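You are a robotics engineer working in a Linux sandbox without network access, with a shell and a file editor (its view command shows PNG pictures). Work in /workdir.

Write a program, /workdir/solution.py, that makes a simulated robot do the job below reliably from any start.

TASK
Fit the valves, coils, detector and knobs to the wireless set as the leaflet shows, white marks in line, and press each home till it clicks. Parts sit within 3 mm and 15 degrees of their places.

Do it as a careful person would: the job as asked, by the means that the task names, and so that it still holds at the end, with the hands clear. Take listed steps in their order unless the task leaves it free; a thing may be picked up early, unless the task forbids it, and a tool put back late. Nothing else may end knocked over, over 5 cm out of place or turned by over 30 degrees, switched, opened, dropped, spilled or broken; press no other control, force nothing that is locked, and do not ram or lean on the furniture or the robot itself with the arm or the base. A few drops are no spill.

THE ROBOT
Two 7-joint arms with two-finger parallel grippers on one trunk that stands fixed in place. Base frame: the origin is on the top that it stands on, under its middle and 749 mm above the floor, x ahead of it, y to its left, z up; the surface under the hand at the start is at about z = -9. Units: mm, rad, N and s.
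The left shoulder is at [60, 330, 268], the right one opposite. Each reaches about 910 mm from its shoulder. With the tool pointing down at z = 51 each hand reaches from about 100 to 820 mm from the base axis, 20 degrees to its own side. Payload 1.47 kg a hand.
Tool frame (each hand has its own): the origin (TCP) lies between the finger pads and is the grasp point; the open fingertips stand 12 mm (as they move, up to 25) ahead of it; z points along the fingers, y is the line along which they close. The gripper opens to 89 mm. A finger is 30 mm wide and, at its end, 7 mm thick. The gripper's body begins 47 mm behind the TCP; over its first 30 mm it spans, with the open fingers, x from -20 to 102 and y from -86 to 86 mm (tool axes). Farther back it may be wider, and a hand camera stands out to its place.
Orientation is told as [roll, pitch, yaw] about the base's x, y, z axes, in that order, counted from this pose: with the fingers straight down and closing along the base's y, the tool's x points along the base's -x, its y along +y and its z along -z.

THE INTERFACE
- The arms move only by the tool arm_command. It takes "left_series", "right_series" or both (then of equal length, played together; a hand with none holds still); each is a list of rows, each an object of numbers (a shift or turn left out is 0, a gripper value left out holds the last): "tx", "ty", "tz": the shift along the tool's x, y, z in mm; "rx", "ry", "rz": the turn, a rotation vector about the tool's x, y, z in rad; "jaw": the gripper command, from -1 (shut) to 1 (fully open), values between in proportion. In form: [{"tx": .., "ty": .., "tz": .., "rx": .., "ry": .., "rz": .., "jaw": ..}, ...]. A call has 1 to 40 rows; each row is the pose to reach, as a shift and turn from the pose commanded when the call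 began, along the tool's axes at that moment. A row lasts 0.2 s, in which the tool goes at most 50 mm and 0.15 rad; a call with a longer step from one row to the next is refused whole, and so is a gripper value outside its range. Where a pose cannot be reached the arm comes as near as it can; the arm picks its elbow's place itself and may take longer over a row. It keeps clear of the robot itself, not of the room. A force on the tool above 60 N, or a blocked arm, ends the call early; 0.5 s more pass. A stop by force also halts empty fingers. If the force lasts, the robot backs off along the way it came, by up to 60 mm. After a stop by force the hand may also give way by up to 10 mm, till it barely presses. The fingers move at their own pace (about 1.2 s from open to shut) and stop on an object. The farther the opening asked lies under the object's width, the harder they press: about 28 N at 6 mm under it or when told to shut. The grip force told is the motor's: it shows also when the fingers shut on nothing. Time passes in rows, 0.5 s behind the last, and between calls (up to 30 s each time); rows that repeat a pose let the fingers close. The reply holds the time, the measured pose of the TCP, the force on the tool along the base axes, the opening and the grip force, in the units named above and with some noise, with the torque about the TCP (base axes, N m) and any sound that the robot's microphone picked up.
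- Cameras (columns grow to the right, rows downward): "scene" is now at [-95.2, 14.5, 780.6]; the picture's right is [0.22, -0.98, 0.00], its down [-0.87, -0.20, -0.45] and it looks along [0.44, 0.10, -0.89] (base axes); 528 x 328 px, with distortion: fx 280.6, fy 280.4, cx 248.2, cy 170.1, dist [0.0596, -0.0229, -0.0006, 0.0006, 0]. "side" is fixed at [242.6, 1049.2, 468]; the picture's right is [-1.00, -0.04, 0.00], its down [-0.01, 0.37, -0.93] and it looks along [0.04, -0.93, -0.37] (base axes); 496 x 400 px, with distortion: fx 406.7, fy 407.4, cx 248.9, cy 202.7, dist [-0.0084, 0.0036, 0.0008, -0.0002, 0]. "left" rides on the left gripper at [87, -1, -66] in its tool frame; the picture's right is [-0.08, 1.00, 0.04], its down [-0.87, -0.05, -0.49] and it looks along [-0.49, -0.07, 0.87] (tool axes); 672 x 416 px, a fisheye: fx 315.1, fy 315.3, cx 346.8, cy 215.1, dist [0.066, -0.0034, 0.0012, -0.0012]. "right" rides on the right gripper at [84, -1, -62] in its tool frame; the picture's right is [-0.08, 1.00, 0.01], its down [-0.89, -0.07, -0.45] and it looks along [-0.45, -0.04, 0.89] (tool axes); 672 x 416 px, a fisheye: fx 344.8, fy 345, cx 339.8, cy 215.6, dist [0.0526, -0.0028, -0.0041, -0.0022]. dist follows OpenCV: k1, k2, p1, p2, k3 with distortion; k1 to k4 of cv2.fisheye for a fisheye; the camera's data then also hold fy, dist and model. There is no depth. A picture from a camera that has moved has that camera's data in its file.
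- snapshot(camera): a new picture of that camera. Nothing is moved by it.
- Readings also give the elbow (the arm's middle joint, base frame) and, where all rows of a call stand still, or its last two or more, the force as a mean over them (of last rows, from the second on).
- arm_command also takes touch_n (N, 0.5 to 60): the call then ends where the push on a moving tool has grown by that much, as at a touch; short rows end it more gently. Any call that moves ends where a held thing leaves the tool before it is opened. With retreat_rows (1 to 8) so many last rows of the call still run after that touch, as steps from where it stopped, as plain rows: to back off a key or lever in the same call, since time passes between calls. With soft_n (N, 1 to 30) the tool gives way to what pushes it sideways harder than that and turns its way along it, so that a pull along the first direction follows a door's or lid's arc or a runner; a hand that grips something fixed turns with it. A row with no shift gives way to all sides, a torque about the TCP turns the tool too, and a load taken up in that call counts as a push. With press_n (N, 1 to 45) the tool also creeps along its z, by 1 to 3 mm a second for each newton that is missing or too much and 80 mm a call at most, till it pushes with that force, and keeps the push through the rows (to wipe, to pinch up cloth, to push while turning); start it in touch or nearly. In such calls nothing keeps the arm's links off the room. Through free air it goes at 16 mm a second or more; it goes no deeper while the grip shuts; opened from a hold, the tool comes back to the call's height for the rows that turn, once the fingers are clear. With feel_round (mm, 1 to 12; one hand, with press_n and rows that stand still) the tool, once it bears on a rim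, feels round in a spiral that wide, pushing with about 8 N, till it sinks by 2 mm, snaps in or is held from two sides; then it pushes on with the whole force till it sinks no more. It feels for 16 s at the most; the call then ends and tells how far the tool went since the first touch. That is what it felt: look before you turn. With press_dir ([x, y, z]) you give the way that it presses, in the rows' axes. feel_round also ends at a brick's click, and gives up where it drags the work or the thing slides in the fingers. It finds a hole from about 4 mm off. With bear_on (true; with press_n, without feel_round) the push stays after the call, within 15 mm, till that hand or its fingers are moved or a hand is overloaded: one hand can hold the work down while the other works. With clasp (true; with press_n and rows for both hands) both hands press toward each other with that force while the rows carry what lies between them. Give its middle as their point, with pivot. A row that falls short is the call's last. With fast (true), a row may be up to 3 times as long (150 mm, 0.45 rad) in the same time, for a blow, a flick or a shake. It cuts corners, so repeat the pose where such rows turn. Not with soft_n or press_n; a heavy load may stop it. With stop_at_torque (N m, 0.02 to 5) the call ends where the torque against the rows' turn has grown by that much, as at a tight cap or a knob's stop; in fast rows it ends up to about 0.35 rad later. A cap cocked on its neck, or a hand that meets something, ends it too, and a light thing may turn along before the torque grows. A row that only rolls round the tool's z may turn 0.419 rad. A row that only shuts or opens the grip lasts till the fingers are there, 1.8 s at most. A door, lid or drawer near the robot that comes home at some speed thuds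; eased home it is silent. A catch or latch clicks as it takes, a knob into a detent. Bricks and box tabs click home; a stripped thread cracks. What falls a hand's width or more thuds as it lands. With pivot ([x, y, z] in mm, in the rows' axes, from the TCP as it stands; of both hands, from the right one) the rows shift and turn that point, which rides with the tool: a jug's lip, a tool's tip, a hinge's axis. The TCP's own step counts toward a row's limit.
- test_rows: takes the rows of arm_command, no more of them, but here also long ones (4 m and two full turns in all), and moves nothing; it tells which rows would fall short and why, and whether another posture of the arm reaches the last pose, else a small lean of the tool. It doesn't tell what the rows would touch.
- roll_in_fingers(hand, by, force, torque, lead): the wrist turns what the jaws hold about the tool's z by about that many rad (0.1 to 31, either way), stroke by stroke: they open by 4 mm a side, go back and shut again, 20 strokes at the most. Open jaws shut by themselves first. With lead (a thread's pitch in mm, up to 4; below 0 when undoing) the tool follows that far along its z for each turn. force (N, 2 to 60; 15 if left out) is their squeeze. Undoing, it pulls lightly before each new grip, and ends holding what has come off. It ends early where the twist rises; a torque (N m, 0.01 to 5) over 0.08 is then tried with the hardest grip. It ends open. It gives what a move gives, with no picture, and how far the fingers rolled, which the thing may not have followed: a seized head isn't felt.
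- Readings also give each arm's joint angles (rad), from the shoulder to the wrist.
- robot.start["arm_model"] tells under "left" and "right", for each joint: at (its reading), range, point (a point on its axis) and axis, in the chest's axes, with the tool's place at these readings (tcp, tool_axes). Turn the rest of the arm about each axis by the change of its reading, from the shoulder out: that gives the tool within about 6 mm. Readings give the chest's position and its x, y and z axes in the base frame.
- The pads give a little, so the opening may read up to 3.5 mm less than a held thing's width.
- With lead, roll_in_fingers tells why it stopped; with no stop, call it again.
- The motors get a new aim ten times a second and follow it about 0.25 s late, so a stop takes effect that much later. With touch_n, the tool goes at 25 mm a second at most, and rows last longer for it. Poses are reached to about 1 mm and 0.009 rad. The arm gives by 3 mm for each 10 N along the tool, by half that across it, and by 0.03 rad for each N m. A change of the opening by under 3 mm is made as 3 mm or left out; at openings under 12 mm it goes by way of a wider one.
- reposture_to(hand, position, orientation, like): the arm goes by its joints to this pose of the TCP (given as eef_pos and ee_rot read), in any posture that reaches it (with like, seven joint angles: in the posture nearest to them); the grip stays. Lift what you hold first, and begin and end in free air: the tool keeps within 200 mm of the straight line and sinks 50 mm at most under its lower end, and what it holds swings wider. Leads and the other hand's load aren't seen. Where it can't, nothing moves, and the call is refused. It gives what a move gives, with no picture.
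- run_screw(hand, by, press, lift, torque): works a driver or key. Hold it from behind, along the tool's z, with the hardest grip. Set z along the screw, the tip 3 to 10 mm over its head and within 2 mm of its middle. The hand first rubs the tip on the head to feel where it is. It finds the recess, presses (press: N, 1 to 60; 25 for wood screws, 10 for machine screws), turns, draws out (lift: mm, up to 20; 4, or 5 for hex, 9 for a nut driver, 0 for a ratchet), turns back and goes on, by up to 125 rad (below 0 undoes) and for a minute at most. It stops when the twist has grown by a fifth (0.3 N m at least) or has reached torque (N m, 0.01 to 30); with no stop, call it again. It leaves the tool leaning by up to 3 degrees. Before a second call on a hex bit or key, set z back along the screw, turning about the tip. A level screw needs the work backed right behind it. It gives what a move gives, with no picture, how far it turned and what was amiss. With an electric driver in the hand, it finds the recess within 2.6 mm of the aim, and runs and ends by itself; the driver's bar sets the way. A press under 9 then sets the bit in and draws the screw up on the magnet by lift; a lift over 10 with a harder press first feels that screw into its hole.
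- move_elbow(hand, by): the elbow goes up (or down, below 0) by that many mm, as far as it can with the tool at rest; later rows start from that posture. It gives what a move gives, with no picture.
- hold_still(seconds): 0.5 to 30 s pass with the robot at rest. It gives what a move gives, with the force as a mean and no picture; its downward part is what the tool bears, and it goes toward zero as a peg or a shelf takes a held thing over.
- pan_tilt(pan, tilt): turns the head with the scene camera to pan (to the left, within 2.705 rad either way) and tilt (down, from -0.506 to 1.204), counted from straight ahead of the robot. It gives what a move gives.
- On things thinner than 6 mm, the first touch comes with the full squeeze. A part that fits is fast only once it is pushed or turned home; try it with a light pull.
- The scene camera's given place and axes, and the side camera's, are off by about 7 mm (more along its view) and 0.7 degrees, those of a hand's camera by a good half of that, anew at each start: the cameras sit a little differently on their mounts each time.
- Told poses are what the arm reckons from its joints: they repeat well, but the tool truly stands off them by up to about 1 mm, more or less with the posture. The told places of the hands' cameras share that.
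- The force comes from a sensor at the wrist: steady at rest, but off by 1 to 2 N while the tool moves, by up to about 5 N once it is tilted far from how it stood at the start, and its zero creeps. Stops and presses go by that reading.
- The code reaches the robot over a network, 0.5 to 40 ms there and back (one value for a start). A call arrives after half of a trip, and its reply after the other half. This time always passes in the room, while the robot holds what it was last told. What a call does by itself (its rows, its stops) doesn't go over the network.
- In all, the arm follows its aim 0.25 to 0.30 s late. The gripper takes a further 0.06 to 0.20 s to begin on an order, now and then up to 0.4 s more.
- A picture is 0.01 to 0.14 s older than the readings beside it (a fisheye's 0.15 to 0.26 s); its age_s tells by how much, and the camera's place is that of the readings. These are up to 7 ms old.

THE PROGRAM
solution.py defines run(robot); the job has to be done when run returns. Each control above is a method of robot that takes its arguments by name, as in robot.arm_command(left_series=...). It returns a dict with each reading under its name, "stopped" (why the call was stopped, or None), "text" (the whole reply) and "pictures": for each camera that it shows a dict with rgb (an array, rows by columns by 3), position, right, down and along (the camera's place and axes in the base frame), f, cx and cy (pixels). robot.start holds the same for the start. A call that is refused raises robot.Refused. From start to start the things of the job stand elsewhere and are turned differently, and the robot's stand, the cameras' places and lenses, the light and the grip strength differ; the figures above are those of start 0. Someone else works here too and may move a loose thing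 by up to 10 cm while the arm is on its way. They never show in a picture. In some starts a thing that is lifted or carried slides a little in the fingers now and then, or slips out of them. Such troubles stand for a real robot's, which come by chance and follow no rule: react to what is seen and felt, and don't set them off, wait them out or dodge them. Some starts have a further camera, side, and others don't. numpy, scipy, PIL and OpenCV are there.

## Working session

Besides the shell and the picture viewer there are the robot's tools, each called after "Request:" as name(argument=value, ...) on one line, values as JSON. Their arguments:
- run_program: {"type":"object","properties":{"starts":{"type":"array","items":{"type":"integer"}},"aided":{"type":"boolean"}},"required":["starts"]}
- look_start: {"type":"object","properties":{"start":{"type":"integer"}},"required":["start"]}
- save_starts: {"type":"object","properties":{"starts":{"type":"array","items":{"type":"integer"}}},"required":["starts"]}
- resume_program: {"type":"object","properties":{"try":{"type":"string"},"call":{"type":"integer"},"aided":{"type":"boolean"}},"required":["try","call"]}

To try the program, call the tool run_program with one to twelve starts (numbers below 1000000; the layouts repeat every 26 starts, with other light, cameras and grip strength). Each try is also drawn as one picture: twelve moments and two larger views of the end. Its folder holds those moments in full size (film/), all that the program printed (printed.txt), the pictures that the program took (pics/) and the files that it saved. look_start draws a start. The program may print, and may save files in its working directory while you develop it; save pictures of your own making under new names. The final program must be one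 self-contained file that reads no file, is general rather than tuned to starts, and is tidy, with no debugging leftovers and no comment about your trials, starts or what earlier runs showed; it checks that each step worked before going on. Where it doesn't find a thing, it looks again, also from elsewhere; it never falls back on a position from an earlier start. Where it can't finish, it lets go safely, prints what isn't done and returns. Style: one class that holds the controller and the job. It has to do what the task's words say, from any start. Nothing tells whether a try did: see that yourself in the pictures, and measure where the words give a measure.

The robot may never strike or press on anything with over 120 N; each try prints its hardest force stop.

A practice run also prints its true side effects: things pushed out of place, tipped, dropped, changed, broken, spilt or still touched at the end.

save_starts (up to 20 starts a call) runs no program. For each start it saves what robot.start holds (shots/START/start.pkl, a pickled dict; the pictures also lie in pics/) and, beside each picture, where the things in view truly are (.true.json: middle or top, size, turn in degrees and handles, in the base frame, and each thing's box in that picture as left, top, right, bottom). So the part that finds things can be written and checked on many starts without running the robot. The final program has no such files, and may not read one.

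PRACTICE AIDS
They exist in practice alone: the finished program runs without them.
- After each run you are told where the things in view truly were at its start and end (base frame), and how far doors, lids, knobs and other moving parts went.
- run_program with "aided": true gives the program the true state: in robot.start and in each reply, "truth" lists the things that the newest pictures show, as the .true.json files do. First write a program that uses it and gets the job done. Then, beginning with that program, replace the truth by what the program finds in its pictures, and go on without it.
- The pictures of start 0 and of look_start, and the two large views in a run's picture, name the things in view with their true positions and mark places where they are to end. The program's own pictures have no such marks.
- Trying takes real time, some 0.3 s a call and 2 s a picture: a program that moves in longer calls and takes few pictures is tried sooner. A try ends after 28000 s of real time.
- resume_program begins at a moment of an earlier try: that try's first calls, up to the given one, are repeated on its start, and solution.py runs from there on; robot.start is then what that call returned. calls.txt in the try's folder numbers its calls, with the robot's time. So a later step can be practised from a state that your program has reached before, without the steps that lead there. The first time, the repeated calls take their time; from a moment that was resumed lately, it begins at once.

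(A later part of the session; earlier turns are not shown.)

```bash
cd /workdir && wc -l src/* dev/*.py && cat src/a_geometry.py src/b1_things.py
```

```text
   128 src/a_geometry.py
   154 src/b1_things.py
   333 src/b2_vision.py
   147 src/c_arm.py
    10 src/d_const.py
   231 src/e_motion.py
   229 src/f_look.py
    86 src/g_plan.py
   140 src/h_job.py
    47 dev/base0.py
     7 dev/build.py
    15 dev/cam0.py
  1458 dev/core.py
    64 dev/data.py
    16 dev/ed.py
    32 dev/kin0.py
    25 dev/m_parts.py
    35 dev/m_set.py
    10 dev/m_set2.py
    92 dev/metro.py
    13 dev/mont.py
    36 dev/proxy.py
     6 dev/show.py
    21 dev/t1.py
    19 dev/t2.py
    14 dev/t3.py
    19 dev/t4.py
    12 dev/t4b.py
     9 dev/t5.py
    16 dev/t6.py
     7 dev/t7.py
     8 dev/t8.py
    13 dev/t9.py
    12 dev/truth_dump.py
     8 dev/x_run.py
    36 dev/x_survey.py
  3508 total
"""Fits the knobs, the detector, the coils and the valves to the wireless set.

The hand cameras survey the table and are calibrated on the set's deck. Each part is
found by fitting its outline, taken with a grip from which it can be turned upright,
measured again in the fingers above its socket, and pressed home till it clicks.
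Lengths are in mm, angles in rad; a pose is a 4 x 4 matrix.
"""
import itertools
from types import SimpleNamespace as Record

import cv2
import numpy as np
from scipy.optimize import least_squares, minimize
from scipy.spatial import ConvexHull, cKDTree
from scipy.spatial.transform import Rotation

HANDS = ("left", "right")
SIDE = {"left": 1, "right": -1}
X, Y, Z = np.eye(3)
FINGERS_DOWN = np.diag([-1.0, 1.0, -1.0, 1.0])
FULL_OPENING = 88.8
deg = np.radians


# ---------------------------------------------------------------- geometry

def norm(v):
    return np.linalg.norm(v, axis=-1)


def unit(v):
    return np.asarray(v) / (norm(v)[..., None] + 1e-12)


def shift(v):
    """Pose (or poses) of a pure translation."""
    v = np.asarray(v, float)
    pose = np.tile(np.eye(4), v.shape[:-1] + (1, 1))
    pose[..., :3, 3] = v
    return pose


def turn(vector, about=(0, 0, 0)):
    """Pose (or poses) of a rotation vector's turn about a point."""
    rotation = Rotation.from_rotvec(vector).as_matrix()
    pose = shift(about - rotation @ about)
    pose[..., :3, :3] = rotation
    return pose


def frame(y, z, origin):
    """Pose with the given z axis and a y axis as near to y as can be."""
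    z = unit(z)
    x = unit(np.cross(y, z))
    pose = shift(np.broadcast_to(origin, x.shape))
    pose[..., :3, :3] = np.stack(np.broadcast_arrays(x, np.cross(z, x), z), -1)
    return pose


def inverse(pose):
    return np.linalg.inv(pose)


def apply(pose, points):
    """Points (n x 3) or one point, moved by a pose or by each of many."""
    points = np.asarray(points, float)
    if points.ndim == 1:
        return pose[..., :3, :3] @ points + pose[..., :3, 3]
    return points @ np.swapaxes(pose[..., :3, :3], -1, -2) + pose[..., None, :3, 3]


def rotation_of(pose):
    return Rotation.from_matrix(pose[..., :3, :3]).as_rotvec()


def apart(a, b, at=(0, 0, 0)):
    """Distance (of the point at) and angle between two poses."""
    return norm(apply(a, at) - apply(b, at)), norm(rotation_of(inverse(a) @ b))


def circle(count):
    return np.arange(count) * 2 * np.pi / count


def heading(angle):
    return np.stack([np.cos(angle), np.sin(angle), 0 * angle], -1)


def grid(*axes):
    return np.stack(np.meshgrid(*axes, indexing="ij"), -1).reshape(-1, len(axes)).astype(float)


def box(middle, size, bevel=0.0):
    corners = grid(*[(-0.5, 0.5)] * 3)
    cuts = 2 * bevel * (1 - np.eye(3)) if bevel else np.zeros((1, 3))
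    return np.concatenate([corners * (size - cut) + middle for cut in cuts])


def lathe(profile, at=(0, 0, 0), axis=2, sides=32):
    """Corners of a body of revolution with a profile of (radius, height) pairs."""
    rings = [heading(circle(sides)) * radius + Z * height for radius, height in profile]
    return np.roll(np.concatenate(rings), axis - 2, axis=1) + at


def faces_of(points):
    """Outward planes (normal, offset) of the convex body round some points."""
    return np.unique(ConvexHull(points).equations.round(4), axis=0)


def moved_faces(faces, pose):
    return faces @ inverse(pose)


def distance_to(faces, points):
    """Distance of points from a convex body: never too large, negative inside."""
    return (points @ faces[:, :-1].T + faces[:, -1]).max(-1)


def hidden_by(faces, eye, points):
    """Which points a convex body hides from the eye."""
    rays = points - eye
    slope = rays @ faces[:, :3].T
    cross = -(faces[:, :3] @ eye + faces[:, 3]) / np.where(abs(slope) < 1e-9, 1e-9, slope)
    enter = np.where(slope < -1e-9, cross, 0).max(1)
    leave = np.where(slope < -1e-9, np.inf, cross).min(1)
    return (enter < leave) & (enter < 1 - 0.4 / norm(rays))


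# ---------------------------------------------------------------- the things, at nominal size

# Lightness, red over green and yellow over blue, as logarithms against the table top.
TONE_AXES = np.float32([[0.3, 0.3, 0.3], [0.9, -0.9, 0], [0.5, 0.5, -1]])
TONES = {"white": (0.4, 0, -0.1), "black": (-0.82, 0, -0.1), "deck": (-0.55, 0, -0.12),
         "red": (-0.5, 0.85, 0.4), "yellow": (-0.25, 0.1, 1.15), "green": (-0.5, -0.7, -0.05),
         "blue": (-0.38, -0.35, -0.92), "orange": (-0.35, 0.45, 0.62), "purple": (-0.5, 0.24, -0.55),
         "brown": (-0.52, 0.27, 0.24), "wood": (-0.07, 0.15, 0.3), "brass": (-0.25, 0.15, 0.55),
         "glass": (-0.32, 0, -0.08), "tube": (-0.08, 0, -0.1), "hole": (-0.7, 0, 0)}
VALVE_SOCKETS = {"red": (-56, 44, 0), "yellow": (6, 44, 0), "green": (68, 44, 0), "blue": (130, 44, 0)}
PLUG_SOCKETS = {"white": (-56, -36, 12.7), "purple": (-125, -36, 12.7), "orange": (-125, 44, 12.7)}
DIALS = (14, -38, 0), (130, -38, 0)
SMALL_SHAFT = (72, -38, 0)
COIL_RADII = {"purple": 23, "orange": 29}
DECK_HEIGHT = 66.8


def solid(material, points, edged=True, hides=True):
    """A convex piece of a thing: edged if its outline shows, hides if it covers what is behind."""
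    return Record(material=material, points=points, edged=edged,
                  faces=faces_of(points) if hides else None)


def mark(material, points):
    return solid(material, points, hides=False)


def scaled(model, scale):
    return [solid(piece.material, piece.points * scale, piece.edged, piece.faces is not None)
            for piece in model]


def set_model():
    """The set, from the middle of its deck, with y towards the row of valves."""
    model = [solid("deck", box((0, 0, -0.3), (336, 166, 0.2)), edged=False, hides=False)]
    for colour, at in VALVE_SOCKETS.items():
        model += [mark(colour, lathe([(24.5, 0.2)], at)),
                  solid("black", lathe([(18, 0), (18, 16.2)], at, sides=16), edged=False),
                  mark("white", lathe([(18.5, 16.7)], at)), mark("black", lathe([(15.4, 16.8)], at)),
                  mark("white", box(at - 23.2 * Y + 0.4 * Z, (2.6, 13.9, 0)))]
    for colour, at in PLUG_SOCKETS.items():
        pin = 16 if colour == "white" else 9
        model.append(solid(colour, box(at - 6.35 * Z, (2 * pin + 22, 22, 12.7), 0.5)))
        model += [mark("black", lathe([(2.25, 0.05)], at + x * X, sides=12)) for x in (-pin, pin)]
    for at in DIALS:
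        model.append(mark("white", np.array([(0, 23.45, 0), (-4.3, 32.2, 0), (4.3, 32.2, 0)]) + at))
        model += [mark("white", apply(turn(deg(angle) * Z), box(26 * Y, (1.2, 4.3, 0))) + at)
                  for angle in range(-120, 121, 15) if angle]
    return model


def pins(half_span):
    return [solid("brass", lathe([(2, 0), (2, -10), (1.2, -12)], x * X, sides=12))
            for x in (-half_span, half_span)]


def tuning_knob_model():
    return [solid("black", lathe([(22, 0), (22, 3.5), (20, 6)])),
            solid("black", lathe([(13.3, 6), (13.3, 23), (12.5, 24)])),
            mark("white", box((0, 5.5, 24.1), (2.6, 9.9, 0))),
            mark("white", box((0, 18.2, 6.1), (2.6, 8.5, 0)))]


def small_knob_model():
    return [solid("brown", lathe([(12, 0), (12, 21.4), (8, 23.4)]))]


def detector_model():
    posts = [solid("brass", box((x, 0, 23.5), (5, 16, 19), 0.8)) for x in (-17.5, 17.5)]
    tube = solid("tube", lathe([(7, -15), (7, 15)], 24 * Z, axis=0, sides=12), edged=False)
    return [solid("black", box(7 * Z, (50, 18, 14), 0.8)), tube] + posts + pins(16)


def coil_model(colour, radius):
    middle = (radius + 12) * Z
    holes = [mark("hole", lathe([(radius - 12, y)], middle, axis=1)) for y in (-8.05, 8.05)]
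    return [solid(colour, lathe([(radius, -8), (radius, 8)], middle, axis=1)),
            solid("black", box(7 * Z, (34, 18, 14), 0.8))] + holes + pins(9)


def valve_model(colour):
    bulb = [(13.3, 30), (17.5, 54), (18, 60), (17.8, 66), (16.1, 72), (13, 77), (8, 81), (2, 83)]
    return [solid(colour, lathe([(13.3, 0), (14.8, 1.5), (14.8, 30)])),
            solid("glass", lathe(bulb, sides=24))]


def resting(hull, tilt, turns, height=0.0):
    """Poses in which a thing rests at a height, so tilted, with its middle over the origin."""
    tipped = turn(deg(tilt) * X)
    points = apply(tipped, hull)
    foot = np.r_[(points.min(0) + points.max(0))[:2] / 2, points[:, 2].min() - height]
    return turn(np.outer(turns, Z)) @ shift(-foot) @ tipped


def make_thing(name, model, scale, rests, **more):
    model = scaled(model, scale)
    points = np.concatenate([piece.points for piece in model])
    outward = unit(grid(*[(-1, -0.4, 0, 0.4, 1)] * 3))
    hull = points[np.unique((points @ outward.T).argmax(0))]
    return Record(name=name, model=model, hull=hull, middle=(hull.min(0) + hull.max(0)) / 2,
                  rests=[resting(hull, *rest) for rest in rests], pose=None, **more)


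def make_blocks(scale):
    turns = circle(30) / 2
    return [make_thing("valve block", [solid("wood", box(0, (125, 130, 12)))], scale, [(0, turns)]),
            make_thing("coil block", [solid("wood", box(0, (150, 80, 20)))], scale,
                       [(0, turns), (90, turns)])]


def grips_for(model, width, waist, sides, leans, bites):
    """Tool poses in a part's frame that grip its waist, and a cost for how poor a grip each is."""
    side, lean, bite, slide = grid(circle(sides), deg(leans), bites, (-10, -5, 0, 5, 10)).T
    tip = tip_ahead(width)
    poses = (turn(np.outer(side, Z)) @ shift(waist * Z) @ turn(np.outer(lean, X)) @ frame(X, -Z, 0)
             @ shift(np.outer(slide, X) + np.outer(bite - tip, Z)))
    pads = apply(poses, grid(np.linspace(-15, 15, 7), [width / 2 + 2], tip - np.arange(0, 30, 5)))
    free = np.all([distance_to(piece.faces, pads).min(1) > 1.5
                   for piece in model if piece.faces is not None], 0)
    cost = 3 * np.minimum(abs(lean), 1) ** 2 + 0.004 * slide ** 2 + 0.15 * (max(bites) - bite)
    return Record(poses=poses[free], cost=cost[free], lean=lean[free], side=side[free])


def varied_grips(grips, cost, count=8):
    """The cheapest grips, no two of them from the same side with the same lean."""
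    order = np.argsort(cost)[:np.isfinite(cost).sum()]
    first = np.unique(np.c_[grips.side, grips.lean][order], axis=0, return_index=True)[1]
    return order[np.sort(first)[:count]]


def make_parts(scale):
    """The parts in the leaflet's order, each with its seat on the deck and how deep it enters."""
    def part(name, kind, model, rests, seat, entry, width, waist, *ways):
        thing = make_thing(f"{name} {kind}", model, scale, rests, kind=kind, fitted=False,
                           seat=shift(scale * np.array(seat)), entry=scale * entry, width=scale * width)
        thing.grips = grips_for(thing.model, thing.width, scale * waist, *ways)
        return thing

    upright = [(0, [0])]
    plug_rests = [(90, circle(24)), (0, circle(12) / 2, 8 * scale)]
    knob_ways = 12, (-45, -30, -15, 0, 15, 30, 45), (-1, 1, 3, 5, 7)
    plug_ways = 2, (-120, -90, -70, -55, -45, -35, -25, 0, 25, 45, 70, 90), (4, 7, 10)
    valve_ways = 12, (-90, -70, -55, -40, -25, 0, 25, 45, 70, 90), (7, 11)
    parts = [part("tuning", "knob", tuning_knob_model(), upright, at, 14.3, 26.5, 16, *knob_ways)
             for at in DIALS]
    parts += [part("small", "knob", small_knob_model(), upright, SMALL_SHAFT, 14.3, 24, 12, *knob_ways),
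              part("crystal", "detector", detector_model(), plug_rests, PLUG_SOCKETS["white"], 12, 40, 26,
                   *plug_ways)]
    parts += [part(colour, "coil", coil_model(colour, radius), plug_rests, PLUG_SOCKETS[colour], 12,
                   2 * radius, radius + 12, *plug_ways) for colour, radius in COIL_RADII.items()]
    return parts + [part(colour, "valve", valve_model(colour), [(87, circle(24))] + upright, at, 16.7, 36, 61,
                         *valve_ways) for colour, at in VALVE_SOCKETS.items()]
```

```bash
cd /workdir && cat src/b2_vision.py src/c_arm.py src/d_const.py
```

```text
# ---------------------------------------------------------------- seeing

def camera_pose(picture):
    return frame(picture["down"], picture["along"], picture["position"])


def make_view(picture, hand, tool, opening, mount):
    rgb = cv2.GaussianBlur(np.asarray(picture["rgb"], np.float32), (0, 0), 0.6)
    return Record(hand=hand, tool=tool, camera=tool @ mount, rgb=rgb, cast=np.zeros(3),
                  focal=np.array([picture["f"], picture["fy"]]),
                  centre=np.array([picture["cx"], picture["cy"]]),
                  bend=np.r_[picture["dist"][::-1], 1],
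                  fingers=[obstacle(hand, apply(tool, points)) for points in finger_shapes(opening)])


def project(view, points):
    """Pixels of points in a fisheye view."""
    local = (points - view.camera[:3, 3]) @ view.camera[:3, :3]
    off_axis = np.hypot(local[..., 0], local[..., 1]) + 1e-9
    angle = np.minimum(np.arctan2(off_axis, local[..., 2]), 1.4)
    bent = angle * np.polyval(view.bend, angle ** 2)
    return local[..., :2] * (bent / off_axis)[..., None] * view.focal + view.centre


def rays_through(view, pixels):
    flat, angles = (pixels - view.centre) / view.focal, np.linspace(0, 1.4, 200)
    angle = np.interp(norm(flat), angles * np.polyval(view.bend, angles ** 2), angles)[:, None]
    return np.c_[unit(flat) * np.sin(angle), np.cos(angle)] @ view.camera[:3, :3].T


def in_frame(view, pixels, border=4):
    inside = (pixels > border) & (pixels < np.array(view.rgb.shape[1::-1]) - 1 - border)
    return inside.all(-1) & (norm((pixels - view.centre) / view.focal) < 1.02)


def sample(image, pixels):
    """An image's values at a two-dimensional array of pixels."""
    return cv2.remap(image, pixels.astype(np.float32), None, cv2.INTER_LINEAR,
                     borderMode=cv2.BORDER_REPLICATE)


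def tone(rgb):
    """Lightness and two colour contrasts, in which exposure and colour cast are mere offsets."""
    return np.log(np.asarray(rgb, np.float32) + 10) @ TONE_AXES.T


def finger_shapes(opening):
    half, tip = opening / 2, tip_ahead(opening)
    for side in (-1, 1):
        yield np.r_[box((0, side * (half + 3.5), tip), (32, 9, 2)),
                    box((0, side * (half + 8), tip - 40), (34, 18, 2))]
        yield box((0, side * (half + 22), tip - 58), (36, 46, 38))


def uncovered(view, obstacles, margin):
    """A mask of the pixels that show neither the fingers nor any of the obstacles."""
    mask = np.ones(view.rgb.shape[:2], np.float32)
    for thing in view.fingers + obstacles:
        corners = thing.points[ConvexHull(thing.points).simplices]
        edges = np.linspace(corners, np.roll(corners, -1, 1), 6, axis=2)
        for facet in project(view, edges.reshape(len(corners), -1, 3)).round().astype(np.int32):
            cv2.fillPoly(mask, [facet], 0)
    return cv2.erode(mask, np.ones((2 * margin + 1,) * 2))


def plan_view(views, low, high, height, pitch, obstacles=()):
    """The tones of a level plane, each spot from the views that look most steeply down on it."""
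    axes = [np.arange(low[i], high[i], pitch) for i in (0, 1)]
    points = grid(*axes, [height]).reshape(len(axes[0]), -1, 3)
    layers, worth = [], []
    for view in views:
        pixels = project(view, points)
        seen = in_frame(view, pixels) * sample(uncovered(view, list(obstacles), 3), pixels)
        central = 1 - 0.3 * norm((pixels - view.centre) / view.focal) ** 2
        layers.append(tone(sample(view.rgb, pixels)) - view.cast)
        worth.append(seen * central * unit(view.camera[:3, 3] - points)[..., 2] ** 2)
    layers, worth = np.float32(layers), np.float32(worth)
    return Record(views=views, points=points, pitch=pitch, layers=layers, worth=worth,
                  tones=fused(layers, worth))


def fused(layers, worth):
    """For each spot the median of its three best layers, or the best if there are fewer, or 0."""
    order = np.argsort(-worth, 0)[:3]
    order = np.where(np.take_along_axis(worth, order, 0) > 0.3, order, order[0])
    tones = np.median(np.take_along_axis(layers, order[..., None], 0), 0)
    return tones * (worth.max(0) > 0.1)[..., None]


def even_out(views):
    """Finds the casts with which the views agree and the table top has the tone zero."""
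    plan = plan_view(views, (0, -700), (900, 700), 0, 15)
    rows, differences = [np.ones(len(views))], [np.zeros(3)]
    for i, j in itertools.combinations(range(len(views)), 2):
        both = (plan.worth[i] > 0.3) & (plan.worth[j] > 0.3)
        if both.sum() > 50:
            rows.append(np.sqrt(both.sum()) * np.subtract(*np.eye(len(views))[[i, j]]))
            differences.append(rows[-1][i] * np.median((plan.layers[i] - plan.layers[j])[both], 0))
    casts = np.linalg.lstsq(rows, differences, rcond=None)[0]
    near = (abs(plan.points - 320 * X) < 300).all(2)
    tones = fused(plan.layers - casts[:, None, None], plan.worth)[near]
    alike = norm(tones - tones[:, None]) < 0.06
    table = tones[alike[alike.sum(1).argmax()]].mean(0)
    for view, cast in zip(views, casts):
        view.cast = view.cast + cast + table


def table_top(plan):
    """The sides of the table top: they lie round the largest stretch that has its tone."""
    plain = (norm(plan.tones * (0.15, 1, 1)) < 0.11) & (plan.worth.max(0) > 0.1)
    plain = cv2.morphologyEx(np.uint8(plain), cv2.MORPH_OPEN, np.ones((3, 3)))
    _, labels, stats, _ = cv2.connectedComponentsWithStats(plain)
    areas = np.r_[0, stats[1:, cv2.CC_STAT_AREA]]
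    return faces_of(plan.points[areas[labels] > 0.1 * areas.max()][:, :2])


def template(model, pose, pitch, way):
    """A model and its shadow, seen along a way on the plane z = 0: tones and their weights."""
    pieces = [(apply(pose, piece.points), piece.material) for piece in model]
    pieces.sort(key=lambda piece: (piece[1] != "glass", -piece[0].mean(0) @ way))
    flats = [(points - points[:, 2:] * way / way[2])[:, 1::-1] * 3 / pitch for points, _ in pieces]
    half = (abs(np.concatenate(flats)).max(0) / 3 + 10 / pitch).astype(int) + 1
    canvas = np.zeros((*(6 * half[::-1] + 3), 4), np.float32)
    for flat, (_, material) in zip(flats, pieces):
        corners = (flat + 3 * half + 1).round().astype(np.int32)
        cv2.fillConvexPoly(canvas, cv2.convexHull(corners), (*TONES[material], 1))
    canvas[..., 0] -= 0.8 * (1 - canvas[..., 3]) * cv2.GaussianBlur(canvas[..., 3], (0, 0), 24 / pitch)
    canvas = cv2.GaussianBlur(canvas, (0, 0), 2.2)[1::3, 1::3]
    tones, cover = canvas[..., :3], canvas[..., 3]
    rim = cv2.dilate(cover, cv2.getStructuringElement(cv2.MORPH_ELLIPSE, (int(18 / pitch) | 1,) * 2))
    weight = (cover + rim) / (cover + rim).sum()
    tones[..., 0] -= (weight * tones[..., 0]).sum()
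    return tones, weight


def matches(plan, model, poses, count=4, way=-Z):
    """The best places in a plan for a model in any of the poses, as (score up to 1, pose)."""
    def swept(layer, kernel):
        return cv2.filter2D(layer, -1, kernel, borderType=cv2.BORDER_CONSTANT)

    image = cv2.GaussianBlur(np.float32(plan.tones), (0, 0), 0.6)
    squares = (image ** 2).sum(2)
    best, which = np.full(image.shape[:2], -1, np.float32), np.zeros(image.shape[:2], int)
    for index, pose in enumerate(shift(-plan.points[0, 0] * Z) @ poses):
        tones, weight = template(model, pose, plan.pitch, way)
        common = sum(swept(image[..., i], weight * tones[..., i]) for i in range(3))
        contrast = swept(squares, weight) - swept(image[..., 0], weight) ** 2
        score = 2 * common / (contrast + (weight * norm(tones) ** 2).sum())
        which[score > best], best = index, np.maximum(score, best)
    found = []
    for _ in range(count):
        spot = np.unravel_index(best.argmax(), best.shape)
        found.append((float(best[spot]), shift(plan.points[spot] * (1, 1, 0)) @ poses[which[spot]]))
        best[norm(plan.points - plan.points[spot]) < 0.5 * plan.pitch * min(weight.shape)] = -1
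    return found


def outline(view, model, pose, obstacles, shortest):
    """Visible points on the outlines of a model's pieces, their tangents and their pieces."""
    eye = apply(inverse(pose), view.camera[:3, 3])
    rows = [np.zeros((0, 7))]
    for index, piece in enumerate(model):
        if not piece.edged:
            continue
        rays = piece.points - eye
        local = rays @ frame(view.camera[:3, 1] @ pose[:3, :3], rays.mean(0), 0)[:3, :3]
        flat = local[:, :2] / local[:, 2:] * view.focal
        ring = cv2.convexHull(flat.astype(np.float32), returnPoints=False)[:, 0]
        ring = np.r_[ring, ring[0]]
        run = np.r_[0, np.cumsum(norm(np.diff(flat[ring], axis=0)))]
        if run[-1] > shortest:
            count = int(np.clip(run[-1] / 3, 6, 80))
            at = np.interp((np.arange(count) + 0.5) * run[-1] / count, run, np.arange(len(run)))
            a, b = piece.points[ring[at.astype(int)]], piece.points[ring[at.astype(int) + 1]]
            rows.append(np.c_[a + (b - a) * (at % 1)[:, None], unit(b - a), np.full(count, index)])
    rows = np.concatenate(rows)
    rows = rows[in_frame(view, project(view, apply(pose, rows[:, :3])))]
    for index, piece in enumerate(model):
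        if piece.faces is not None:
            rows = rows[(rows[:, 6] == index) | ~hidden_by(piece.faces, eye, rows[:, :3])]
    for thing in view.fingers + list(obstacles):
        rows = rows[~hidden_by(thing.faces @ pose, eye, rows[:, :3])]
    return apply(pose, rows[:, :3]), rows[:, 3:6] @ pose[:3, :3].T, rows[:, 6].astype(int)


def edges(view, model, pose, reach, obstacles=()):
    """Where a view shows edges within reach (pixels) of a model's outline.

    For each point of the outline: how far out its edge lies, how clear that edge is, and by
    how many pixels the point goes outward for each millimetre that it is moved.
    """
    points, tangents, pieces = outline(view, model, pose, obstacles, 6 * reach)
    vague = np.array([piece.material in ("glass", "hole") for piece in model])[pieces]
    found = Record(points=points, slopes=points, gaps=0.0 * vague, clear=0.0 * vague, sharp=~vague)
    found.pieces = pieces  # DEV
    if not len(points):
        return found
    pixels = project(view, points)
    rates = (project(view, points[:, None] + 0.01 * np.eye(3)) - pixels[:, None]) / 0.01
    along = unit((tangents[:, None] @ rates)[:, 0])
    normals = along[:, ::-1] * (1, -1)
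    offsets = np.arange(-reach - 2, reach + 2.1, 0.5)
    lines = pixels[:, None] + normals[:, None] * offsets[:, None]
    rgb = np.mean([sample(view.rgb, lines + side * along[:, None]) for side in (-1, 0, 1)], 0)
    tones, light, offsets = tone(rgb), rgb ** 2.2, offsets[2:-1] - 0.25
    steps, rises = tones[:, :-3] - tones[:, 3:], light[:, :-3] - light[:, 3:]
    wanted = unit(np.array([TONES[piece.material] for piece in model]) * (0.6, 1, 1))[pieces]
    strength = np.where(vague[:, None], 0.5 * norm(steps), (steps @ wanted[..., None])[..., 0])
    peak = np.arange(len(points)), (strength / (1 + (offsets / reach) ** 2)).argmax(1)
    rise = (rises @ unit(rises[peak])[..., None])[..., 0] * (abs(offsets - offsets[peak[1], None]) < 1.8)
    share = np.maximum(rise - 0.5 * rise.max(1, keepdims=True), 1e-9)
    found.slopes, found.gaps = (rates @ normals[..., None])[..., 0], share @ offsets / share.sum(1)
    found.clear = np.clip(strength[peak] / 0.06 - 0.3, 0, 1) * (abs(found.gaps) < reach)
    return found


def twist_rows(found, pivot, axes):
    """For each edge: pixels outward for a shift along each axis, and for a turn about it."""
    return np.c_[found.slopes @ axes, np.cross(found.points - pivot, found.slopes) @ axes]


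def robust_step(rows, gaps, clear, reach, spread, so_far):
    """The step that closes most gaps while the sum of all steps stays within its spread."""
    step, prior = np.zeros(len(spread)), (0.6 * reach / np.asarray(spread)) ** 2
    for width in (1.0, 0.5, 0.3, 0.3):
        weighted = rows.T * clear / (1 + ((rows @ step - gaps) / (width * reach)) ** 2) ** 2
        step = np.linalg.solve(weighted @ rows + np.diag(prior), weighted @ gaps - prior * so_far)
    return step


def fit(views, model, pose, spread, reaches, obstacles=(), axes=np.eye(3)):
    """Lays a model's outline on the edges in some views; gives the pose and the share that fits.

    spread tells how far the pose may be off: three shifts along the axes, three turns about them.
    """
    middle, so_far = model[0].points.mean(0), np.zeros(6)
    for reach in reaches:
        found = [edges(view, model, pose, reach, obstacles) for view in views]
        pivot = apply(pose, middle)
        rows = np.concatenate([twist_rows(some, pivot, axes) for some in found])
        gaps, clear, sharp = np.concatenate([(some.gaps, some.clear, some.sharp) for some in found], 1)
        step = robust_step(rows, gaps, clear * (0.4 + 0.6 * sharp), reach, spread, so_far)
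        pose, so_far = shift(axes @ step[:3]) @ turn(axes @ step[3:], pivot) @ pose, so_far + step
    return pose, (clear * sharp * (abs(rows @ step - gaps) < 0.6 * reach)).sum() / (sharp.sum() + 5)


def calibrate(views, mounts, deck, scale, reaches):
    """Fits the deck's pose, the set's scale and the cameras' mounts to views of the set."""
    spread = np.r_[20, 20, 20, 1e-5, 1e-5, 0.1, 0.05, np.tile([3, 3, 3, 0.006, 0.006, 0.006], 2),
                   np.full(3 * len(views), 0.5)]
    so_far, mounts = np.zeros(len(spread)), dict(mounts)
    for reach in reaches:
        model, rows, found = scaled(set_model(), scale), [], []
        for index, view in enumerate(views):
            own, mount = slice(19 + 3 * index, 22 + 3 * index), 7 + 6 * HANDS.index(view.hand)
            view.camera = shift(so_far[own]) @ view.tool @ mounts[view.hand]
            found.append(edges(view, model, deck, reach))
            block = np.zeros((len(found[-1].gaps), len(spread)))
            block[:, :6] = twist_rows(found[-1], deck[:3, 3], np.eye(3))
            block[:, 6] = (found[-1].slopes * (found[-1].points - deck[:3, 3])).sum(1)
            block[:, mount:mount + 6] = -twist_rows(found[-1], view.camera[:3, 3], view.camera[:3, :3])
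            block[:, own] = -found[-1].slopes
            rows.append(block)
        gaps, clear = np.concatenate([(some.gaps, some.clear) for some in found], 1)
        step = robust_step(np.concatenate(rows), gaps, clear, reach, spread, so_far)
        deck, scale = shift(step[:3]) @ turn(step[3:6], deck[:3, 3]) @ deck, scale * (1 + step[6])
        for hand, change in zip(HANDS, step[7:19].reshape(2, 6)):
            mounts[hand] = mounts[hand] @ shift(change[:3]) @ turn(change[3:])
        so_far += step
    return mounts, deck, scale, np.mean(clear * (abs(gaps) < 1.2))


def mark_angle(views, part, pose, scale):
    """How far a part is turned about its axis from a pose, by its white mark, and how plainly."""
    if part.kind == "valve":
        spots, facing = grid([0], [-14.9], np.arange(13, 29, 2.5)), -Y
    else:
        spots, facing = np.r_[grid([0], [5, 7, 9], [24]), grid([0], [15.5, 18, 20.5], [6])], Z
    angles = circle(180)
    poses = pose @ turn(np.outer(angles, Z))
    whiter = unit(np.subtract(TONES["white"], TONES[part.model[0].material]))
    total, count = np.zeros(180), np.full(180, 2.0)
    for view in views:
        eye = view.camera[:3, 3]
        lines = [apply(poses, scale * spots + x * X) for x in (0, -3, 3)]
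        middle, *sides = [tone(sample(view.rgb, project(view, line))) @ whiter for line in lines]
        seen = (unit(eye - lines[0]) * (poses[:, None, :3, :3] @ facing)).sum(2) > 0.25
        seen &= in_frame(view, project(view, lines[0]))
        for faces in [finger.faces for finger in view.fingers] + [part.model[1].faces @ inverse(pose)]:
            seen &= ~hidden_by(faces, eye, lines[0].reshape(-1, 3)).reshape(seen.shape)
        total += (seen * (middle - np.maximum(*sides))).sum(1)
        count += seen.sum(1)
    return angles[(total / count).argmax()], (total / count).max()


def shared_features(views):
    """The places of print and other patterns that two of the views show."""
    sift, matcher = cv2.SIFT_create(1200, contrastThreshold=0.02), cv2.BFMatcher(crossCheck=True)
    seen, places = [], []
    for view in views:
        grey = np.uint8(np.clip(view.rgb.mean(2) * 150 / np.exp(view.cast[0] / 0.9), 0, 255))
        keys, looks = sift.detectAndCompute(grey, np.uint8(uncovered(view, [], 4)))
        if len(keys) > 1:
            seen.append((view.camera[:3, 3], rays_through(view, cv2.KeyPoint_convert(keys)), looks))
    for (eye, rays, looks), (other_eye, other_rays, other_looks) in itertools.combinations(seen, 2):
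        i, j = np.array([(m.queryIdx, m.trainIdx) for m in matcher.match(looks, other_looks)]).T
        across = np.cross(rays[i], other_rays[j])
        depth = (np.cross(other_eye - eye, other_rays[j]) * across).sum(1) / (norm(across) ** 2 + 1e-9)
        meet = (abs(unit(across) @ (other_eye - eye)) < 1.5) & (norm(across) > 0.15) & (depth > 80)
        places.append(eye + rays[i][meet] * depth[meet, None])
    return np.concatenate(places)


def leaflet_shape(features, table):
    """The wedge that the leaflet's stand fills, from the features that lie on its leaning board."""
    points, lean = features[abs(features[:, 2] - table - 165) < 135] - table * Z, np.tan(deg(30))
    backs = heading(circle(720))
    depths = np.round((backs @ points.T - lean * points[:, 2]) / 5)
    counts = [np.unique(row, return_counts=True) for row in depths]
    best = np.argmax([count.max(initial=0) for _, count in counts])
    if counts[best][1].max(initial=0) < 40:
        return None
    depth = counts[best][0][counts[best][1].argmax()]
    stand = frame(backs[best], Z, table * Z)
    board = points[abs(depths[best] - depth) <= 1] @ stand[:3, :3]
    board = board[abs(board[:, 0] - np.percentile(board[:, 0], (2, 98)).mean()) < 240]
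    left, right = np.sort(board[:, 0])[[8, -9]]
    width = max(right - left + 32, 750 - (right - left))
    wedge = box((0, 0.229, 0.32), (1, 0.458, 0.64)) * (width, min(width, 460), min(width, 460))
    front = (left + right) / 2, np.median(board[:, 1] - lean * board[:, 2]), 0
    return apply(stand, wedge[(wedge[:, 1] > 1) | (wedge[:, 2] < 1)] + front)


# ---------------------------------------------------------------- the arms

def make_arm(start, hand):
    """An arm's joints, and a stock of natural postures from which to solve for a pose."""
    model, chest = start["arm_model"][hand], np.array(start["chest position"])
    axes = unit(model["axis"])
    tool = np.array(model["tool_axes"])
    arm = Record(at=np.array(model["at"]), limits=np.array(model["range"]).T, axes=axes,
                 spin=np.array([np.cross(np.eye(3), axis) for axis in axes]),
                 points=np.array(model["point"] + [model["tcp"]]) + chest,
                 tool=frame(tool[1], tool[2], 0)[:3, :3])
    stock = np.random.default_rng(0).uniform([-2.8, -1.5, -1.1, 0.4, -2.6, -1.5, 0],
                                             [2.8, 1.5, 1.1, 3.1, 2.6, 2.9, 0], (40000, 7))
    pose = forward(arm, stock)[0]
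    useful = (pose[:, 2, 2] < 0.3) & (pose[:, 2, 3] > -60) & (pose[:, 2, 3] < 550)
    arm.stock, arm.index = stock[useful], cKDTree(posture_key(pose[useful]))
    return arm


def posture_key(poses):
    return np.c_[apply(poses, -240 * Z), 200 * poses[:, :3, 2]]


def forward(arm, postures):
    """Tool poses, joint places and joint axes for an array of postures."""
    angles = (postures - arm.at)[..., None, None]
    rotation = np.tile(np.eye(3), (len(postures), 1, 1))
    places, axes = [np.tile(arm.points[0], (len(postures), 1))], []
    for j, spin in enumerate(arm.spin):
        axes.append(rotation @ arm.axes[j])
        rotation = rotation @ (np.eye(3) + np.sin(angles[:, j]) * spin
                               + (1 - np.cos(angles[:, j])) * (spin @ spin))
        places.append(places[-1] + rotation @ (arm.points[j + 1] - arm.points[j]))
    pose = shift(places.pop())
    pose[:, :3, :3] = rotation @ arm.tool
    return pose, np.stack(places, 1), np.stack(axes, 1)


def solve_arm(arm, poses, seeds, steps=8, relax=0):
    """Postures near the seeds that reach the poses, and which of them do.

    Over the first relax steps the spare joint eases towards an upright elbow and away
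    from the joints' ends.
    """
    postures = np.array(seeds, float)
    low, high = arm.limits + [[0.03], [-0.03]]
    for step in range(steps + 1):
        tool, places, axes = forward(arm, postures)
        error = np.c_[(poses - tool)[:, :3, 3] / 300, rotation_of(poses @ inverse(tool))]
        if step == steps:
            return postures, norm(error) < 0.003
        error *= np.minimum(1, 0.5 / (norm(error) + 1e-9))[:, None]
        columns = np.concatenate([np.cross(axes, tool[:, None, :3, 3] - places) / 300, axes], 2)
        jacobian = columns.transpose(0, 2, 1)
        ease = np.zeros_like(postures)
        if step < relax:
            ease = 0.7 * (np.clip(postures, low + 0.3, high - 0.3) - postures)
            ease -= postures * [0, 0, 0.25, 0, 0.05, 0, 0]
        rest = error[..., None] - jacobian @ ease[..., None]
        change = columns @ np.linalg.solve(jacobian @ columns + 1e-3 * np.eye(6), rest)
        postures = np.clip(postures + ease + change[..., 0], low, high)


def stock_seeds(arm, poses, count):
    """For each pose so many stock postures near it, the last joint rolled to suit."""
    seeds = arm.stock[arm.index.query(posture_key(poses), count)[1].ravel()]
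    tool, _, axes = forward(arm, seeds)
    have, want = tool[:, :3, 0], np.repeat(poses[:, :3, 0], count, 0)
    seeds[:, 6] = np.arctan2((np.cross(have, want) * axes[:, 6]).sum(1), (have * want).sum(1))
    return seeds


def tip_ahead(opening):
    """How far the fingertips stand ahead of the TCP: the fingers swing on 55 mm links."""
    return np.sqrt(55.0 ** 2 - (opening / 2 - 9.0) ** 2) - 30.0


def hand_balls(opening, closing_to, camera):
    """The gripper as rows of (x, y, z, radius, comfortable clearance) in the tool frame."""
    half, tip, knuckle = opening / 2, tip_ahead(closing_to), tip_ahead(opening)
    balls = []
    for side in (-1, 1):
        for x in (-15, -5, 5, 15):
            balls += [(x, side * y, z, 0, 5) for y, z in (
                (closing_to / 2 + 2, tip), (half, tip), (half + 7.5, knuckle),
                (half + 8.5, knuckle - 12), (half + 11, knuckle - 25), (half + 14, knuckle - 36))]
        for x in (-8, 8):
            balls += [(x, side * (half + 12), knuckle - 46, 10, 6),
                      (x, side * (half + 28), knuckle - 61, 14, 8),
                      (x, side * (half / 2 + 40), -72, 16, 8)]
        balls += [(0, side * 28, -69, 23, 10), (0, side * 26, -95, 33, 10),
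                  (0, side * 15, -125, 41, 12)]
    balls += [(0, 0, -69, 23, 10), (0, 0, -165, 45, 15), (0, 0, -210, 47, 20), (0, 0, -250, 50, 25)]
    housing = apply(camera, -10 * Z)
    balls += [(*housing, 24, 10), (*(housing + [35, 0, -140]) / 2, 16, 10)]
    return np.array(balls, float)


def link_balls(places, axes):
    """Middles, radii and comfortable clearances of balls that cover wrist, forearm and elbow."""
    shoulder, elbow, wrist = places[:, 1], places[:, 3], places[:, 5]
    back = axes[:, 4] * np.sign(((elbow - wrist) * axes[:, 4]).sum(1))[:, None]
    middles = [wrist + 32 * axes[:, 5], wrist - 32 * axes[:, 5], wrist + 70 * back,
               wrist + 140 * back, wrist + 210 * back, (wrist + 250 * back + elbow) / 2,
               elbow, (shoulder + elbow) / 2]
    return np.stack(middles, 1), np.array([50, 50, 68, 56, 56, 75, 85, 80.0]), np.full(8, 30.0)


def obstacle(name, points):
    return Record(name=name, points=points, faces=faces_of(points),
                  low=points.min(0), high=points.max(0))


def capsule(a, b, radius):
    ball = box(0, np.full(3, 2.0 * radius), 0.59 * radius)
    return np.r_[ball + a, ball + b]


def trunk_obstacles(arms, pan):
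    """The post that carries the head, and the columns under the shoulders."""
    post = [lathe([(58, -12), (58, 50)], sides=12), lathe([(38, 50), (38, 100)], sides=12),
            box((15, 0, 112), (130, 46, 34)), capsule((-10, 0, 140), (-140, 0, 780), 32)]
    found = [obstacle("post", apply(turn(pan * Z), points)) for points in post]
    for hand, arm in arms.items():
        shoulder = arm.points[0]
        foot = shoulder * [1, 1, 0]
        found += [obstacle(hand, points) for points in (
            box(foot - 10 * Z, (142, 142, 20)), lathe([(65, 0), (65, 14)], foot, sides=12),
            lathe([(52, 0), (52, shoulder[2])], foot, sides=12), capsule(shoulder, shoulder, 62))]
    return found


def crowding(middles, radii, comfort, obstacles, margin):
    """A cost for how near each row of balls comes to the obstacles; infinite within margin."""
    slack = np.full(middles.shape[:2], np.inf)
    reach = (radii + comfort + margin)[:, None]
    low, high = middles - reach, middles + reach
    row_low, row_high = low.min(1), high.max(1)
    for thing in obstacles:
        rows = np.flatnonzero(((row_low < thing.high) & (row_high > thing.low)).all(1))
        row, ball = np.nonzero(((low[rows] < thing.high) & (high[rows] > thing.low)).all(2))
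        near = rows[row], ball
        slack[near] = np.minimum(slack[near], distance_to(thing.faces, middles[near]) - radii[ball])
    cost = (np.clip(1 - slack / comfort, 0, 1) ** 2).max(1)
    return np.where(slack.min(1) < margin, np.inf, 4 * cost)


# ---------------------------------------------------------------- the job

PARKED = np.array([-1.45, -0.25, 0.0, 1.8, 0.0, 1.6, 0.0])
# What the left camera looks at in a survey (x, y, the picture's turn); the right one mirrors it.
SURVEY = [(150, 540, 270), (480, 520, 270), (760, 330, 180), (720, 0, 180), (450, 200, 180),
          (380, -40, 90), (250, 230, 90), (110, 90, 180)]
GIVE = np.array([0.15, 0.15, 0.3])
LIFT, HOVER = 55.0, 14.0
```

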